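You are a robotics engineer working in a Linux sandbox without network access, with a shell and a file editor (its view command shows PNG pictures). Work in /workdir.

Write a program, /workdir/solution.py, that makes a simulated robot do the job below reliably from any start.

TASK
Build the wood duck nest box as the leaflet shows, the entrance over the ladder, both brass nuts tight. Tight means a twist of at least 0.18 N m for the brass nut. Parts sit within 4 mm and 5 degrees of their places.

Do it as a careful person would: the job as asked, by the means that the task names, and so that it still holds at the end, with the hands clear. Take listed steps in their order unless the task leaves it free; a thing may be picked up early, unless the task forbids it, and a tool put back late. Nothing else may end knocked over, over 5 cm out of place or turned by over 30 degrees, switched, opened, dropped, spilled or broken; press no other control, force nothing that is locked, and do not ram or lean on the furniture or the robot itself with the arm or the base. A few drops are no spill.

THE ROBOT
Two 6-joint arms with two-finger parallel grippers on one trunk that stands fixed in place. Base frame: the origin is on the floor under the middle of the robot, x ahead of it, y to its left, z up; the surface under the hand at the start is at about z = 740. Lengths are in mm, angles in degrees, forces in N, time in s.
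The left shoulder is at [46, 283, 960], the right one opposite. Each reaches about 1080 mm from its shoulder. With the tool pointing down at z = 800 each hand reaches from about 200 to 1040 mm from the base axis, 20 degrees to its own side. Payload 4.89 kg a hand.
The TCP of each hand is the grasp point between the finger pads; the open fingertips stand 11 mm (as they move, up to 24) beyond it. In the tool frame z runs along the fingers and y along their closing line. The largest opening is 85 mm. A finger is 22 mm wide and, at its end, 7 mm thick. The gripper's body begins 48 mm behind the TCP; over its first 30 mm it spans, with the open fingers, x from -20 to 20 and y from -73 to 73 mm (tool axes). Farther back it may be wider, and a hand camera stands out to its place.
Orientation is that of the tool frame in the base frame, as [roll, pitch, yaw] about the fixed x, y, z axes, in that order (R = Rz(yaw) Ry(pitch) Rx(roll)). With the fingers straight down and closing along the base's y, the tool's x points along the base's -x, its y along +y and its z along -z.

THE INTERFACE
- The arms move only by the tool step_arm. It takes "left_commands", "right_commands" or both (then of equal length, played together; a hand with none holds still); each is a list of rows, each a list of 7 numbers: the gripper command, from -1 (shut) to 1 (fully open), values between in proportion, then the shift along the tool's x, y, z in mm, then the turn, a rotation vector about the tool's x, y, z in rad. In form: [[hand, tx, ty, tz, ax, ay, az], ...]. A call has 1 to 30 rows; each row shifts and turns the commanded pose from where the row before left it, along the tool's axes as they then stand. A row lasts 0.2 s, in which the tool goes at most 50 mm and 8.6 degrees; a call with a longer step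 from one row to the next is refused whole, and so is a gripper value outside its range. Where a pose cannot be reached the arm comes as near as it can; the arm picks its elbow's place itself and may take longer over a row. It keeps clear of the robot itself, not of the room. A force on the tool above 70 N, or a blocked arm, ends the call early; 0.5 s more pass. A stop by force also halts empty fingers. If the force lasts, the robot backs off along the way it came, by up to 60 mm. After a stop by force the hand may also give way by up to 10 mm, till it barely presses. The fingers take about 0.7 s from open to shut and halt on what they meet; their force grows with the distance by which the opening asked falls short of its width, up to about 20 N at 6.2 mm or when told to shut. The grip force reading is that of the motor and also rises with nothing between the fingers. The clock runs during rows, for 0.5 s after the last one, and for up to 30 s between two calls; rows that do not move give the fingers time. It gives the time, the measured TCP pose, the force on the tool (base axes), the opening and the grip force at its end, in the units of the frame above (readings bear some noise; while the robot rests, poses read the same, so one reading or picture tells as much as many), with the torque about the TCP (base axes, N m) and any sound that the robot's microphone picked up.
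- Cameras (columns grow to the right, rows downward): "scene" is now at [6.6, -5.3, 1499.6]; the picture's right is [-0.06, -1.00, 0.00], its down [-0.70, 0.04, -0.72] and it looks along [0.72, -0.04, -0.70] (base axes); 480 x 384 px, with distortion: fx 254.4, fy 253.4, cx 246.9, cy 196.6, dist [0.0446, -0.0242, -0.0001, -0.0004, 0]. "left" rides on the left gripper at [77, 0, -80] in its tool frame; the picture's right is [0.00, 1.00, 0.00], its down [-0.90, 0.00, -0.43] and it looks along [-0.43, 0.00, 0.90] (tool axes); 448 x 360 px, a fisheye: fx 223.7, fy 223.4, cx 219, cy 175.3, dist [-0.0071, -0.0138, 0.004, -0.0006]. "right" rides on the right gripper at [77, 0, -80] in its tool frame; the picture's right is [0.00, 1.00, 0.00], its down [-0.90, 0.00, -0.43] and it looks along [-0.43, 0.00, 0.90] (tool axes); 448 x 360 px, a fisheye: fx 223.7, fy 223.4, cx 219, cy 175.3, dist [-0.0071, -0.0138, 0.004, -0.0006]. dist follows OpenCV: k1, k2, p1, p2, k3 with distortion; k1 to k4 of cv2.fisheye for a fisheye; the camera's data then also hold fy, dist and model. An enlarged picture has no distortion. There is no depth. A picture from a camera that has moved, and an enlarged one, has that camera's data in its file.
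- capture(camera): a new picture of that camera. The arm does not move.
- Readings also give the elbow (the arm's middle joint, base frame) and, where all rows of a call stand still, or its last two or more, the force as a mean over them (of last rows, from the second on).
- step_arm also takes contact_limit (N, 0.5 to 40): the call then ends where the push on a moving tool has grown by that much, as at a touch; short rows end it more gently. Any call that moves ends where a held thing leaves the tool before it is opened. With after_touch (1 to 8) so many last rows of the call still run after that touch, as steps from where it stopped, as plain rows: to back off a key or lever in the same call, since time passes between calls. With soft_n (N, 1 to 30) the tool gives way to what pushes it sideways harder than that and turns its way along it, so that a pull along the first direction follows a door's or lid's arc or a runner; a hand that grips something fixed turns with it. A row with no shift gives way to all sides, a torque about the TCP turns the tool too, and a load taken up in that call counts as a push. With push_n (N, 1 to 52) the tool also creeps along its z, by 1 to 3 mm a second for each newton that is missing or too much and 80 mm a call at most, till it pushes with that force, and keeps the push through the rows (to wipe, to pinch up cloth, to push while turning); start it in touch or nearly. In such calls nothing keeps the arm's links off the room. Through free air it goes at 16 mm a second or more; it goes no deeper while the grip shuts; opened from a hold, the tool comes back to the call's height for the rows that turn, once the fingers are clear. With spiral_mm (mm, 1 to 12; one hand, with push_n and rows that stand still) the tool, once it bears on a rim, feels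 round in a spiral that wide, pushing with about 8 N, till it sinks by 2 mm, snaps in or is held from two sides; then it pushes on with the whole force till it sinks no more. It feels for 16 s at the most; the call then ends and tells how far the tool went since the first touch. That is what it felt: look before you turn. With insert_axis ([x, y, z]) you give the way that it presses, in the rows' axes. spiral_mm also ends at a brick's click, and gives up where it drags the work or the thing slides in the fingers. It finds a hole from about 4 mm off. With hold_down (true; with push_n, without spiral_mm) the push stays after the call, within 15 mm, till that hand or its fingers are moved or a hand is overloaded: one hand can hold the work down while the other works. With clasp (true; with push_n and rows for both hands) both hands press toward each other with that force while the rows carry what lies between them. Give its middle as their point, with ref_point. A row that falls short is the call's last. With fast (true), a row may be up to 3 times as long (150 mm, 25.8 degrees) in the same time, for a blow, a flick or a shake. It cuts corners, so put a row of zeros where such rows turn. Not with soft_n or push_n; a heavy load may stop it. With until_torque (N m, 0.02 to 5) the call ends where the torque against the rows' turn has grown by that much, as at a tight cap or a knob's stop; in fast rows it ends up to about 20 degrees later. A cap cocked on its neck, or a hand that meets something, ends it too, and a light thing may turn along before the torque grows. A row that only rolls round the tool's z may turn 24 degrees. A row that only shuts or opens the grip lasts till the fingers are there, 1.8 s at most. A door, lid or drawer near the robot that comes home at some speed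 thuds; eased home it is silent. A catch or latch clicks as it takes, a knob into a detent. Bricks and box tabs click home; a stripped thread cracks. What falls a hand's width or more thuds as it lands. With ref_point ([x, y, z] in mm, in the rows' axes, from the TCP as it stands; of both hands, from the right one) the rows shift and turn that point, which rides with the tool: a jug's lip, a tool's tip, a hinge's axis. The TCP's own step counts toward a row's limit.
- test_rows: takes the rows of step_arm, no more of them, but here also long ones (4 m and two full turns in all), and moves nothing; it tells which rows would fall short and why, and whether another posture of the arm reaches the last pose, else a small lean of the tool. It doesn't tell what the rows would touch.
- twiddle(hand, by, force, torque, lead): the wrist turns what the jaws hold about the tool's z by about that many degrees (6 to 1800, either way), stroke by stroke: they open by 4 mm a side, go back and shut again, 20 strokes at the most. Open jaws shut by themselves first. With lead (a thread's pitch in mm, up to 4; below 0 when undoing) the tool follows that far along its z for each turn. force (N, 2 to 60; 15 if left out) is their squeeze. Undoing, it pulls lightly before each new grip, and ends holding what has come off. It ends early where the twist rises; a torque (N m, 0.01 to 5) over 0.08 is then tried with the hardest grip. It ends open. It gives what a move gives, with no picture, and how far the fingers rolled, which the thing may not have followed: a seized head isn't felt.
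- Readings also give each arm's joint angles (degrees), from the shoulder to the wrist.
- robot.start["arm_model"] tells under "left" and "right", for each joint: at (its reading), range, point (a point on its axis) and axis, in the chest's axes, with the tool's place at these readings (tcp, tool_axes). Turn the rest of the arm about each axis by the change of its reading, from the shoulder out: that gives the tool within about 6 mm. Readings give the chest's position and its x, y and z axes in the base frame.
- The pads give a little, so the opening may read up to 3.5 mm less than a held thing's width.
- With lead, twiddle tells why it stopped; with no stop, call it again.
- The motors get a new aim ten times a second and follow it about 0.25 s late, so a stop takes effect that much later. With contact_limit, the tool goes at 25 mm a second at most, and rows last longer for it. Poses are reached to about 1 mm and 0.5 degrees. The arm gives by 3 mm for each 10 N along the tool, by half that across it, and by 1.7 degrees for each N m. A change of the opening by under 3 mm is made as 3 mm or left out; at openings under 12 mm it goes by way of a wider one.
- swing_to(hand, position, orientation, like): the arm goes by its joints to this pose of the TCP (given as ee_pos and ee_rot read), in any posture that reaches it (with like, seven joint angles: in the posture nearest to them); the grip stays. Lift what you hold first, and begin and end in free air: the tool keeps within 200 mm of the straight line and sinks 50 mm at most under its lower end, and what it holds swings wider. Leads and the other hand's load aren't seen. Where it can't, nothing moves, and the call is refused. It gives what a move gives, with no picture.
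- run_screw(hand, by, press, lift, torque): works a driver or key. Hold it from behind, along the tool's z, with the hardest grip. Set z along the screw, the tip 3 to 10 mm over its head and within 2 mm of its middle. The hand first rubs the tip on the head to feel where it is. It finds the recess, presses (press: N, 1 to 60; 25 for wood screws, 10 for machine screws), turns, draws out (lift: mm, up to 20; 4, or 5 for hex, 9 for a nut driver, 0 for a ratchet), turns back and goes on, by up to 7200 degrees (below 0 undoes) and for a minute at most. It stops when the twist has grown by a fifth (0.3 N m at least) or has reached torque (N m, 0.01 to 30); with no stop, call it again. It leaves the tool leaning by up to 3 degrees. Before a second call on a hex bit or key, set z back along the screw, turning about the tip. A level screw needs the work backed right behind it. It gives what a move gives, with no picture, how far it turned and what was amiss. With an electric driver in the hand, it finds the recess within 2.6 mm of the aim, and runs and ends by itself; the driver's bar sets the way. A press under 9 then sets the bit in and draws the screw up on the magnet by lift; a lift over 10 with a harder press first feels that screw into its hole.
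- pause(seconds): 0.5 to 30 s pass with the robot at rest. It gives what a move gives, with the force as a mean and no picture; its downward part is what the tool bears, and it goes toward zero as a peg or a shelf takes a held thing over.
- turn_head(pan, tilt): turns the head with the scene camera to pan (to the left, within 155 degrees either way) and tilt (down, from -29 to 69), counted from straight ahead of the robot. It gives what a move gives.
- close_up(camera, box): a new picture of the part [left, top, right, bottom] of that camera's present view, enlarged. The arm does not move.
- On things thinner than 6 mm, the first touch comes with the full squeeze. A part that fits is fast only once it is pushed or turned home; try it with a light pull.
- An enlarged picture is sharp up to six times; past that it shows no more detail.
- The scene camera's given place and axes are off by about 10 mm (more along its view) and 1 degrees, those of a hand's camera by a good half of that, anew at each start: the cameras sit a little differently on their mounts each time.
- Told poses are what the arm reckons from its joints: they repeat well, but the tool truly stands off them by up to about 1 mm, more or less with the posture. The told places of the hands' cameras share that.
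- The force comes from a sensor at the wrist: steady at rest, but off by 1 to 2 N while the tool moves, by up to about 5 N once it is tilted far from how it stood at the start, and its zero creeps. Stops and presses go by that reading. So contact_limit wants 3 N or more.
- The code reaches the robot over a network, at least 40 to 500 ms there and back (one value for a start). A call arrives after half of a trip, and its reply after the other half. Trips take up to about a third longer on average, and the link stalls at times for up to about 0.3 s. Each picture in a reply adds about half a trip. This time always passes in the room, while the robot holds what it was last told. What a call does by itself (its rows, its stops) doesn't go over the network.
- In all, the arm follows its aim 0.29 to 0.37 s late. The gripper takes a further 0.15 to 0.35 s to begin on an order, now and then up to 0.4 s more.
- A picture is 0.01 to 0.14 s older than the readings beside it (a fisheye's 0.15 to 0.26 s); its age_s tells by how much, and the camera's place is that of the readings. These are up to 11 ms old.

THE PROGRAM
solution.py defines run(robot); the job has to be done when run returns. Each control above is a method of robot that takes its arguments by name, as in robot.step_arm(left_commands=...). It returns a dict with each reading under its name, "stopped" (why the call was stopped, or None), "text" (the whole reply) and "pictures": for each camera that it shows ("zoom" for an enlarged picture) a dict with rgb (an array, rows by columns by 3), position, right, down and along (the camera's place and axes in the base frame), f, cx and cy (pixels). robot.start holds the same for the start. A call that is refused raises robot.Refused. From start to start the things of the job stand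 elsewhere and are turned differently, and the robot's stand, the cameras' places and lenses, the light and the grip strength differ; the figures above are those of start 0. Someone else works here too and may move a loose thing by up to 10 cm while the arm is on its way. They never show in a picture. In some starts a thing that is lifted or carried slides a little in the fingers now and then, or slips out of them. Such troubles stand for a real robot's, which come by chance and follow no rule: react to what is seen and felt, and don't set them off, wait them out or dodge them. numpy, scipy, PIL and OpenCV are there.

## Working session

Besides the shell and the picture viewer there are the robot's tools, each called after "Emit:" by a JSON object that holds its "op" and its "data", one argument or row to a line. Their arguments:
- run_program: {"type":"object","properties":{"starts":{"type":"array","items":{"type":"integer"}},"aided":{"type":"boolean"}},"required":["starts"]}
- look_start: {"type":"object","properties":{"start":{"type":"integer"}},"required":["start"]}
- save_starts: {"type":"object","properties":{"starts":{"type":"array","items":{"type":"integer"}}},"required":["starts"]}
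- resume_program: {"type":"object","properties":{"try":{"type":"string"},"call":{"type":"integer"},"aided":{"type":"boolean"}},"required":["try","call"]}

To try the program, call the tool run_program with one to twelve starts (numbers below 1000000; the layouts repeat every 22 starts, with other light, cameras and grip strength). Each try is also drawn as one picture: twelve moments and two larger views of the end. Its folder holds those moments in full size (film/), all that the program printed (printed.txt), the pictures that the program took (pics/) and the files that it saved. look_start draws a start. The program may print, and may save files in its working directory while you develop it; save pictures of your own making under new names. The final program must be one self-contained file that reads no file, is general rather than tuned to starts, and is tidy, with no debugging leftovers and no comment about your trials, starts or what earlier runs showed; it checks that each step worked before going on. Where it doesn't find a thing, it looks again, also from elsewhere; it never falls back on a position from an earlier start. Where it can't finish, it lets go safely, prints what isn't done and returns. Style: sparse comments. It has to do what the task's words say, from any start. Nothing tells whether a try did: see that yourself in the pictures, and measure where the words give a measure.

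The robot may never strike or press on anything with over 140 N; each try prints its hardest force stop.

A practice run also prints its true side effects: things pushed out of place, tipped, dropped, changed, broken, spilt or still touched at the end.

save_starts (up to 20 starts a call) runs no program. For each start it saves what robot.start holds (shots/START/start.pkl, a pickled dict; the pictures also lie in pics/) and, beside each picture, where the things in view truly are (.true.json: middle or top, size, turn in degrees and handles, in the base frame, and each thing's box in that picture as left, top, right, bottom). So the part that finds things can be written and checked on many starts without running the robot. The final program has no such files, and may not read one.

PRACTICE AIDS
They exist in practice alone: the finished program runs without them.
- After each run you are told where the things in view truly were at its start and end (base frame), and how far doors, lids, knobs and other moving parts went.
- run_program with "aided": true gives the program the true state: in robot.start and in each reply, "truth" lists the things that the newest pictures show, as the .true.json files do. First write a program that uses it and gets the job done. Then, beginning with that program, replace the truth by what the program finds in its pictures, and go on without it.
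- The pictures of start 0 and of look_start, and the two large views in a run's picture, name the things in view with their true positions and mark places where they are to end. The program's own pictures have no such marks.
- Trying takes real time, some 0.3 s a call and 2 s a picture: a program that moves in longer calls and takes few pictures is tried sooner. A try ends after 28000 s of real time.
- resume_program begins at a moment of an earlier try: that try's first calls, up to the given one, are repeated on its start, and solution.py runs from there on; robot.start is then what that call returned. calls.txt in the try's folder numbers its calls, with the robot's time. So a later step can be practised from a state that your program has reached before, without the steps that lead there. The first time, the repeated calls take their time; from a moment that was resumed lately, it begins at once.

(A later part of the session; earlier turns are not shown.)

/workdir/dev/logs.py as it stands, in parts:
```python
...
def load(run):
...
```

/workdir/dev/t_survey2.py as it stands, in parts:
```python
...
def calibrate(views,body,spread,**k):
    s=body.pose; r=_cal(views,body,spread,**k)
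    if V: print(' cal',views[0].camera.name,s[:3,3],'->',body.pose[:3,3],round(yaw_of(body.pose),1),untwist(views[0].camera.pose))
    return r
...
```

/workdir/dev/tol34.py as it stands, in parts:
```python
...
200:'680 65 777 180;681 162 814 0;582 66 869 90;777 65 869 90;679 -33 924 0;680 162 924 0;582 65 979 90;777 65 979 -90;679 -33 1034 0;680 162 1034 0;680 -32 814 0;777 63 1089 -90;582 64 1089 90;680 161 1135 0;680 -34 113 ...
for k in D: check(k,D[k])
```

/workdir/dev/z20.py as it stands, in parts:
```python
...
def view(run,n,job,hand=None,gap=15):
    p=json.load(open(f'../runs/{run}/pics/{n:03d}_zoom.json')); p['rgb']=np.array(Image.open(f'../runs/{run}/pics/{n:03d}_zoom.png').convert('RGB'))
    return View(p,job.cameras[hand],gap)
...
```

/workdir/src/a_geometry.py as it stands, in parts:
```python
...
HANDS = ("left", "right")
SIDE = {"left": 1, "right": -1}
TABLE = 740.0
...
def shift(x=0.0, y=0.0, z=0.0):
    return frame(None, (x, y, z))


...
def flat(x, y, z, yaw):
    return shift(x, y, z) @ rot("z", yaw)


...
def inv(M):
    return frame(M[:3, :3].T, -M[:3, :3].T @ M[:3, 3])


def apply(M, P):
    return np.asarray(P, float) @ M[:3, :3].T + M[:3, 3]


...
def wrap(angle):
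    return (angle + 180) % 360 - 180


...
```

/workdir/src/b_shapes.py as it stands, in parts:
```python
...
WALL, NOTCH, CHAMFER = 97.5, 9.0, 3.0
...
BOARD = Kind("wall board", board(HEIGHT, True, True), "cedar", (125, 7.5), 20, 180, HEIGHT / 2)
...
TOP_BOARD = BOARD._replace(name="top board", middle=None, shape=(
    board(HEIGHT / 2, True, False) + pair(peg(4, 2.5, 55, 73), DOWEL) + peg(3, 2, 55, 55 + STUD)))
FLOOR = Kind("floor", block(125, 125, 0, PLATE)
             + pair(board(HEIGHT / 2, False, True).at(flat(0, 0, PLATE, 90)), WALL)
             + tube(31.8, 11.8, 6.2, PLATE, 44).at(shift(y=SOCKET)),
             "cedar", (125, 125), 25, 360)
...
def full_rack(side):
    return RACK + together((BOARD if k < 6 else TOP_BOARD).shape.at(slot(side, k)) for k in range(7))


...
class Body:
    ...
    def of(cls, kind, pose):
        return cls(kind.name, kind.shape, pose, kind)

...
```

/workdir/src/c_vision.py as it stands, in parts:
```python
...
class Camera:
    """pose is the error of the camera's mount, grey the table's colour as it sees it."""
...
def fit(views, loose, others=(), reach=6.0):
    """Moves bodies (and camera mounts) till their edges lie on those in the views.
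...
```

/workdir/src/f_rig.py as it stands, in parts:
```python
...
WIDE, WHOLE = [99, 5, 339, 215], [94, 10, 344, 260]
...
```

```bash
cd /workdir/dev && sed -i 's/^for k in D: check/if __name__=="__main__":\n  for k in D: check/' tol34.py && cat > z39.py <<'E'
import os,sys; os.environ['OMP_NUM_THREADS']=os.environ['OPENBLAS_NUM_THREADS']='1'
from z30 import *
import pickle, tol, tol34
from multiprocessing import Pool
D={**tol.D,**tol34.D}
def setup(st):
    run=f'{33 if st<189 else 34:03d}_start{st}'; d='../runs/'+run
    v=np.array([[float(x) for x in p.split()] for p in D[st].split(';')])
    yaw=wrap(v[0,3]+180); first=v[1:15][v[1:15,2]==814]; first=first[np.argsort(-first[:,1])]
    s2=v[1:15][v[1:15,2]==869]; s2=s2[np.argsort(-s2[:,0])]
    yaw=np.mean([yaw,yaw,-np.degrees(np.arctan2(first[0,0]-first[1,0],195)),np.degrees(np.arctan2(s2[0,1]-s2[1,1],195)),*((first[:,3]+45)%90-45)])
    floor=flat(*(v[0,:2]*2+first[:,:2].mean(0))/3,TABLE,yaw)
    ns=sorted(int(f.split('/')[-1][:3]) for f in glob.glob(d+'/pics/*_zoom.png'))
    job=types.SimpleNamespace(cameras={h:Camera(h) for h in HANDS})
    lane=50*round(v[0,1]/0.6/50) if abs(v[0,1])<55 else 50*round((v[0,1]+36*np.sign(v[0,1]))/50)
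    if st==194: lane=-50
    for hand,k in (('left',ns[:3]),('right',ns[3:6])):
        rack=Body('rack',full_rack(SIDE[hand]),shift(740,lane+SIDE[hand]*335,TABLE))
        ok=calibrate([view(run,n,job,hand,85) for n in k],rack,[20,20,0,0,0,1])
        if not ok: print(st,hand,'calibration failed')
    boards=[]; nearer=HANDS[int(lane<0)] if lane else None
    for x,y,z,a in v[1:15]:
        top=z==1135; side=abs(x-v[0,0])>50
        pose=flat(x,y,z-(46 if top else 55),(a+45)%90-45+90*side)
        loc=inv(floor)@pose
        place=flat(np.sign(loc[0,3])*WALL,0,loc[2,3],90) if side else shift(0,np.sign(loc[1,3])*WALL,loc[2,3])
        boards.append(dict(pose=pose,place=place,top=top,side=side,z=pose[2,3]))
    boards.sort(key=lambda b:(b['z'],-b['pose'][1,3]*(not b['side'])))
    return run,d,job,floor,boards,ns
def one(st):
    run,d,job,floor,boards,ns=setup(st); out=[]
    tools={}
    for n in ns[9:]:
        p=json.load(open(f'{d}/pics/{n:03d}_zoom.json'))
        ax=np.array([p['right'],p['down'],p['along']]).T
        tools[n]=p
    for k,b in enumerate(boards):
        kind=TOP_BOARD if b['top'] else BOARD; H=55 if b['top'] else 110; best=None
        for n in ns[9:]:
            v=view(run,n,job,'left',30) if np.linalg.norm(np.array(tools[n]['position'])-b['pose'][:3,3]-(0,0,H+130))<170 else None
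            if v is None: continue
            # a zoomed picture turns the camera: recover the tool from the picture's place and the WHOLE box
            fits_=[]
            for hand in HANDS:
                v=view(run,n,job,hand,30); t=Body.of(kind,b['pose'])
                q=apply(inv(b['pose']),v.told[:3,3])
                if abs(q[1])>4 or not 90<q[2]-H<175: continue
                below=[Body.of(TOP_BOARD if c['top'] else BOARD,c['pose']) for c in boards[:k]]+[Body.of(FLOOR,floor)]
                s=fit([v],{t:[3,3,1,.5,.3,.5]},below,reach=4)[t]
                fits_.append((s[0],hand,n,t.pose,s[1]))
            if fits_ and max(f[0] for f in fits_)>0.6 and best is None: best=fits_
        out.append((st,k,b,floor,best))
    return out
if __name__=='__main__':
    for st in map(int,sys.argv[1:]):
        for st,k,b,floor,best in one(st):
            t=(inv(floor)@b['pose'])[:2,3]-b['place'][:2,3]
            print(st,k,'side' if b['side'] else 'wall',b['place'][:2,3].round(),'true',t.round(1),[(round(f[0],2),f[1][0],f[2],(f[3]-b['pose'])[:2,3].round(1).tolist()) for f in best or []])
E
time python z39.py 196 192 191
```

```text
196 0 wall [ 0. 98.] true [-0.  -0.5] []
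196 1 wall [  0. -98.] true [0.7 0.5] [(0.75, 'l', 157, [1.3, 1.9]), (0.89, 'r', 157, [0.3, -0.1])]
196 2 side [-98.   0.] true [1.3 0.2] [(0.67, 'l', 170, [-2.1, 0.1]), (0.93, 'r', 170, [-0.6, 0.2])]
196 3 side [98.  0.] true [1.3 0.8] [(0.92, 'l', 185, [-0.7, 0.1]), (0.66, 'r', 185, [1.4, -1.7])]
196 4 wall [ 0. 98.] true [1.  0.5] [(0.87, 'l', 198, [-1.2, 0.1]), (0.65, 'r', 198, [0.7, -2.0])]
196 5 wall [  0. -98.] true [ 1.7 -0.5] [(0.32, 'l', 212, [0.1, 0.1]), (0.92, 'r', 212, [-0.9, 0.9])]
196 6 side [-98.   0.] true [ 1.3 -0.8] [(0.68, 'l', 225, [-2.3, 0.3]), (0.92, 'r', 225, [-0.8, 1.2])]
196 7 side [98.  0.] true [1.3 0.8] [(0.91, 'l', 239, [-0.2, -0.1]), (0.71, 'r', 239, [-2.2, -0.9])]
196 8 wall [ 0. 98.] true [-0.  -0.5] [(0.9, 'l', 252, [0.9, 1.0]), (0.64, 'r', 252, [0.2, -1.4])]
196 9 wall [  0. -98.] true [ 2.7 -0.5] [(0.63, 'l', 266, [-0.5, 2.5]), (0.93, 'r', 266, [-1.6, 0.4])]
196 10 side [98.  0.] true [ 1.3 -0.2] []
196 11 side [-98.   0.] true [ 1.3 -0.8] [(0.35, 'l', 279, [-2.2, 0.5]), (0.92, 'r', 279, [-1.3, 1.0])]
196 12 wall [ 0. 98.] true [-0.  -0.5] [(0.93, 'l', 306, [0.0, 1.0]), (0.82, 'r', 306, [0.9, -0.8])]
196 13 wall [  0. -98.] true [ 3.7 -0.5] [(0.29, 'l', 320, [-0.4, 0.3]), (0.93, 'r', 320, [-1.9, 1.3])]
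192 0 wall [ 0. 98.] true [0.7 0.5] []
192 1 wall [  0. -98.] true [ 0.7 -0.5] [(0.54, 'l', 118, [1.2, -2.4]), (0.93, 'r', 118, [-1.3, -0.6])]
192 2 side [-98.   0.] true [1.2 0. ] [(0.51, 'l', 133, [1.0, 0.9]), (0.94, 'r', 133, [-1.0, 0.2])]
192 3 side [98.  0.] true [1.2 0. ] [(0.95, 'l', 148, [-0.2, 0.1]), (0.56, 'r', 148, [-2.4, 0.3])]
192 4 wall [ 0. 98.] true [ 0.7 -0.5] [(0.81, 'l', 164, [-2.5, 0.7]), (0.33, 'r', 164, [-0.5, 1.7])]
192 5 wall [  0. -98.] true [ 0.7 -0.5] [(0.57, 'l', 178, [-0.6, -2.4]), (0.94, 'r', 178, [1.0, -0.6])]
192 6 side [-98.   0.] true [1.2 0. ] [(0.36, 'l', 193, [0.6, 1.5]), (0.91, 'r', 193, [-0.5, -0.4])]
192 7 side [98.  0.] true [ 1.2 -1. ] [(0.9, 'l', 208, [0.8, 2.1]), (0.49, 'r', 208, [3.0, 0.9])]
192 8 wall [ 0. 98.] true [ 1.7 -0.5] [(0.91, 'l', 221, [0.9, 1.8]), (0.19, 'r', 221, [-0.5, 2.2])]
192 9 wall [  0. -98.] true [ 0.7 -1.5] [(0.56, 'l', 236, [1.7, -0.4]), (0.9, 'r', 236, [0.2, 1.4])]
192 10 side [98.  0.] true [ 2.2 -2. ] [(0.96, 'l', 263, [-1.0, 1.6]), (0.48, 'r', 263, [0.8, 1.1])]
192 11 side [-98.   0.] true [1.2 0. ] [(0.54, 'l', 249, [1.0, -0.7]), (0.9, 'r', 249, [-0.8, 0.7])]
192 12 wall [ 0. 98.] true [ 1.7 -0.5] [(0.93, 'l', 276, [0.7, 0.1]), (0.59, 'r', 276, [2.3, 2.1])]
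192 13 wall [  0. -98.] true [ 1.7 -0.5] [(0.52, 'l', 290, [-2.5, -1.6]), (0.94, 'r', 290, [-0.8, 0.2])]
191 0 wall [ 0. 98.] true [0.3 0.3] []
191 1 wall [  0. -98.] true [0.4 0.3] [(0.54, 'l', 125, [0.1, -2.2]), (0.91, 'r', 125, [-0.2, 0.3])]
191 2 side [98.  0.] true [ 0.3 -0.6] [(0.48, 'l', 138, [2.8, 0.2]), (0.92, 'r', 138, [0.6, 0.3])]
191 3 side [-98.   0.] true [0.3 0.3] [(0.91, 'l', 153, [0.8, -0.2]), (0.55, 'r', 153, [-2.1, 0.4])]
191 4 wall [ 0. 98.] true [0.3 0.3] [(0.92, 'l', 167, [0.0, -1.1]), (0.49, 'r', 167, [-0.9, 1.1])]
191 5 wall [  0. -98.] true [0.4 0.3] [(0.49, 'l', 181, [0.1, -2.8]), (0.89, 'r', 181, [-0.1, -0.3])]
191 6 side [98.  0.] true [0.3 0.4] [(0.56, 'l', 194, [1.8, 1.5]), (0.92, 'r', 194, [-0.5, 0.4])]
191 7 side [-98.   0.] true [0.3 1.3] [(0.93, 'l', 209, [1.0, -0.9]), (0.25, 'r', 209, [2.6, -2.0])]
191 8 wall [ 0. 98.] true [-0.7  1.3] [(0.95, 'l', 222, [1.5, -1.6]), (0.58, 'r', 222, [1.3, 1.4])]
191 9 wall [  0. -98.] true [0.4 1.3] [(0.33, 'l', 236, [-0.9, -0.6]), (0.9, 'r', 236, [0.8, -1.0])]
191 10 side [-98.   0.] true [0.3 2.3] [(0.9, 'l', 263, [1.3, -1.5]), (0.09, 'r', 263, [0.4, 0.5])]
191 11 side [98.  0.] true [-0.7  1.4] []
191 12 wall [ 0. 98.] true [0.3 2.3] [(0.94, 'l', 276, [1.1, -1.9]), (0.47, 'r', 276, [-1.8, 1.2])]
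191 13 wall [  0. -98.] true [0.4 2.3] [(0.29, 'l', 290, [0.6, -0.4]), (0.95, 'r', 290, [0.2, -1.8])]
real	0m19.463s
user	0m18.524s
sys	0m0.428s
```

```bash
cd /workdir/dev && cat > z40.py <<'E'
import numpy as np, tol, tol34
D={**tol.D,**tol34.D}; rows={}
for st,text in D.items():
    v=np.array([[float(x) for x in p.split()] for p in text.split(';')]); f=v[0]
    low=v[1:15][v[1:15,2]<900]; fr=low[low[:,2]==814]; fr=fr[np.argsort(-fr[:,1])]
    yaw=np.mean([(f[3]+360)%360-180]*3+[-np.degrees(np.arctan2(fr[0,0]-fr[1,0],195)),*((fr[:,3]+45)%90-45)])
    a=np.radians(yaw); R=np.array([[np.cos(a),np.sin(a)],[-np.sin(a),np.cos(a)]])
    q=(v[1:15,:2]-f[:2])@R.T; nominal=np.array([[0,97.5],[0,-97.5],[97.5,0],[-97.5,0]])
    k=np.linalg.norm(q[:,None]-nominal,axis=2).argmin(1); e=q-nominal[k]
    print(st,'yaw %.1f'%yaw,'max %.1f'%np.linalg.norm(e,axis=1).max(),'top',e[v[1:15,2]==1135].round(1).tolist())
    if st!=186:
        for z,ee in zip(v[1:15,2],e): rows.setdefault(z,[]).append(ee)
for z in sorted(rows): a=np.array(rows[z]); print(z,len(a),'mean',a.mean(0).round(2),'rms',np.sqrt((a**2).mean(0)).round(2))
E
python z40.py
```

```text
177 yaw 0.1 max 1.3 top [[1.2, -0.5], [-0.2, -0.5]]
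178 yaw 0.0 max 2.5 top [[0.1, -2.5], [-0.1, -0.5]]
179 yaw 0.0 max 3.0 top [[1.1, -0.5], [2.9, 0.5]]
180 yaw 0.5 max 3.0 top [[-0.1, -0.5], [-2.9, -0.5]]
181 yaw 0.1 max 2.4 top [[-1.8, 1.5], [0.8, 1.5]]
182 yaw 0.0 max 2.0 top [[-0.9, 0.5], [-1.1, 1.5]]
183 yaw 0.0 max 2.5 top [[-1.0, 0.5], [0.0, 1.5]]
184 yaw 0.9 max 1.7 top [[-0.4, 0.5], [-1.6, 0.5]]
185 yaw -0.3 max 2.9 top [[1.5, 1.5], [1.4, 1.5]]
186 yaw -2.1 max 4.4 top [[4.4, -0.3], [0.6, 0.5]]
187 yaw 0.1 max 1.9 top [[1.2, 0.5], [0.8, 1.5]]
188 yaw 0.0 max 2.1 top [[-2.0, 0.5], [-1.0, 0.5]]
189 yaw -0.3 max 1.6 top [[1.5, 0.5], [-0.6, 0.5]]
190 yaw -2.0 max 2.7 top [[1.6, 1.6], [2.3, 1.5]]
191 yaw -0.2 max 2.7 top [[0.6, 2.5], [0.4, 2.5]]
192 yaw 0.0 max 3.2 top [[2.0, -0.5], [2.0, -0.5]]
193 yaw 0.0 max 3.0 top [[0.0, 2.5], [-1.0, 2.5]]
194 yaw 0.0 max 1.5 top [[0.0, 0.5], [1.0, 0.5]]
195 yaw 0.0 max 1.1 top [[-1.0, -0.5], [-1.0, 0.5]]
196 yaw 0.0 max 3.9 top [[0.1, -0.5], [3.9, -0.5]]
197 yaw 0.8 max 2.7 top [[-1.7, -1.5], [-1.3, -1.5]]
198 yaw 1.0 max 2.4 top [[-2.3, 0.6], [0.3, -0.5]]
199 yaw 0.9 max 1.7 top [[1.6, -0.5], [-1.6, -0.5]]
200 yaw -0.0 max 2.0 top [[-0.1, -1.5], [0.1, -1.5]]
814.0 46 mean [0.22 0.26] rms [0.71 0.5 ]
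869.0 46 mean [0.15 0.33] rms [0.74 0.91]
924.0 46 mean [0.08 0.18] rms [0.94 0.77]
979.0 46 mean [0.17 0.31] rms [0.88 0.92]
1034.0 46 mean [0.08 0.22] rms [1.14 0.91]
1089.0 46 mean [0.13 0.27] rms [1.08 1.29]
1135.0 46 mean [0.1  0.33] rms [1.43 1.22]
```

```bash
cd /workdir && cmp solution.py runs/034_start196/solution.py && echo "same as tested"; head -22 solution.py; echo ...; grep -nE "open\(|truth|pickle|imwrite|imread|np\.(load|save)|json|TODO|DEBUG|start [0-9]" solution.py; echo "-- prints"; grep -n "print(" solution.py; echo "-- comments"; grep -nE "#" solution.py | grep -v -- "-----"; echo "-- mishaps"; cat runs/034_start*/printed.txt | sed 's/left\|right//' | sort | uniq -c | sort -rn; echo "slipped out: $(cat runs/034_start*/printed.txt | grep -c 'slipped out') in $(grep -l 'slipped out' runs/034_start*/printed.txt | wc -l) tries"
```

```text
same as tested
"""Builds the wood duck nest box: ladder, twelve walls, two top boards, roof, batten and nuts."""
import collections
import contextlib
import functools
import itertools
import math

import cv2
import numpy as np
from scipy.optimize import least_squares
from scipy.sparse.csgraph import dijkstra
from scipy.spatial import cKDTree
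from scipy.spatial.transform import Rotation

cv2.setNumThreads(1)

HANDS = ("left", "right")
SIDE = {"left": 1, "right": -1}
TABLE = 740.0
UP = np.array([0.0, 0.0, 1.0])


...
-- prints
1643:                print(f"{trouble}: trying again")
1720:            print(f"{why}: it may show once the racks are empty")
1723:            print(f"{why}: it stays where it lies for now")
2040:                print(f"{why}: another one goes first")
2130:        print(f"Stopped: {why}. Not done: {', '.join(name for name, _ in to_do)}.")
2132:        print("The nest box is built and both nuts are tight.")
-- comments
211:# half: the outline's half sides; level: the height it shows at; period: the turn that leaves it alike (0: any);
212:# middle: the height of its middle if it is alike upside down
553:# Ranges of red over green, green over blue and brightness (logarithms), counted from the table's.
563:YELLOWNESS = (-1.7, 1.0, 0.2)  # tells shaded brass from wood
1054:LATE = 4  # rows from a slip till it is felt
1055:SETTLE = 3  # rows of rest before a picture, since the arm and the cameras both lag
1093:    # -- planning
1161:    # -- moving
1216:    # -- looking
1237:# poses: the tool's, in the part's axes; width: the part's, between the pads; opening: that of the approach
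1312:# For parts that have fallen: a board by a corner tab, its stud, its edges or an end; the ladder by two cleats or
1313:# its faces; a nut by its faces.
1378:    # -- looking round
1485:    # -- choosing a grip
1540:    # -- handling
1653:TIGHT = 0.3  # N m
1654:LEAD_IN = 5.0  # height over the batten at which a nut meets the thread
1688:    # -- making room
1901:    # -- building
-- mishaps
     12 The nest box is built and both nuts are tight.
     11 the wall board slipped out of the  hand: trying again
      7 the nut slipped out of the  hand: trying again
      3 the top board slipped out of the  hand: trying again
      2 the roof half slipped out of the  hand: trying again
      1 the wall board is not where it was: trying again
      1 the top board slid down in the  hand: trying again
      1 the nut is not where it was: trying again
      1 the entrance board slipped out of the  hand: trying again
      1 the batten slipped out of the  hand: trying again
      1 the  hand missed the floor: trying again
slipped out: 25 in 7 tries
```

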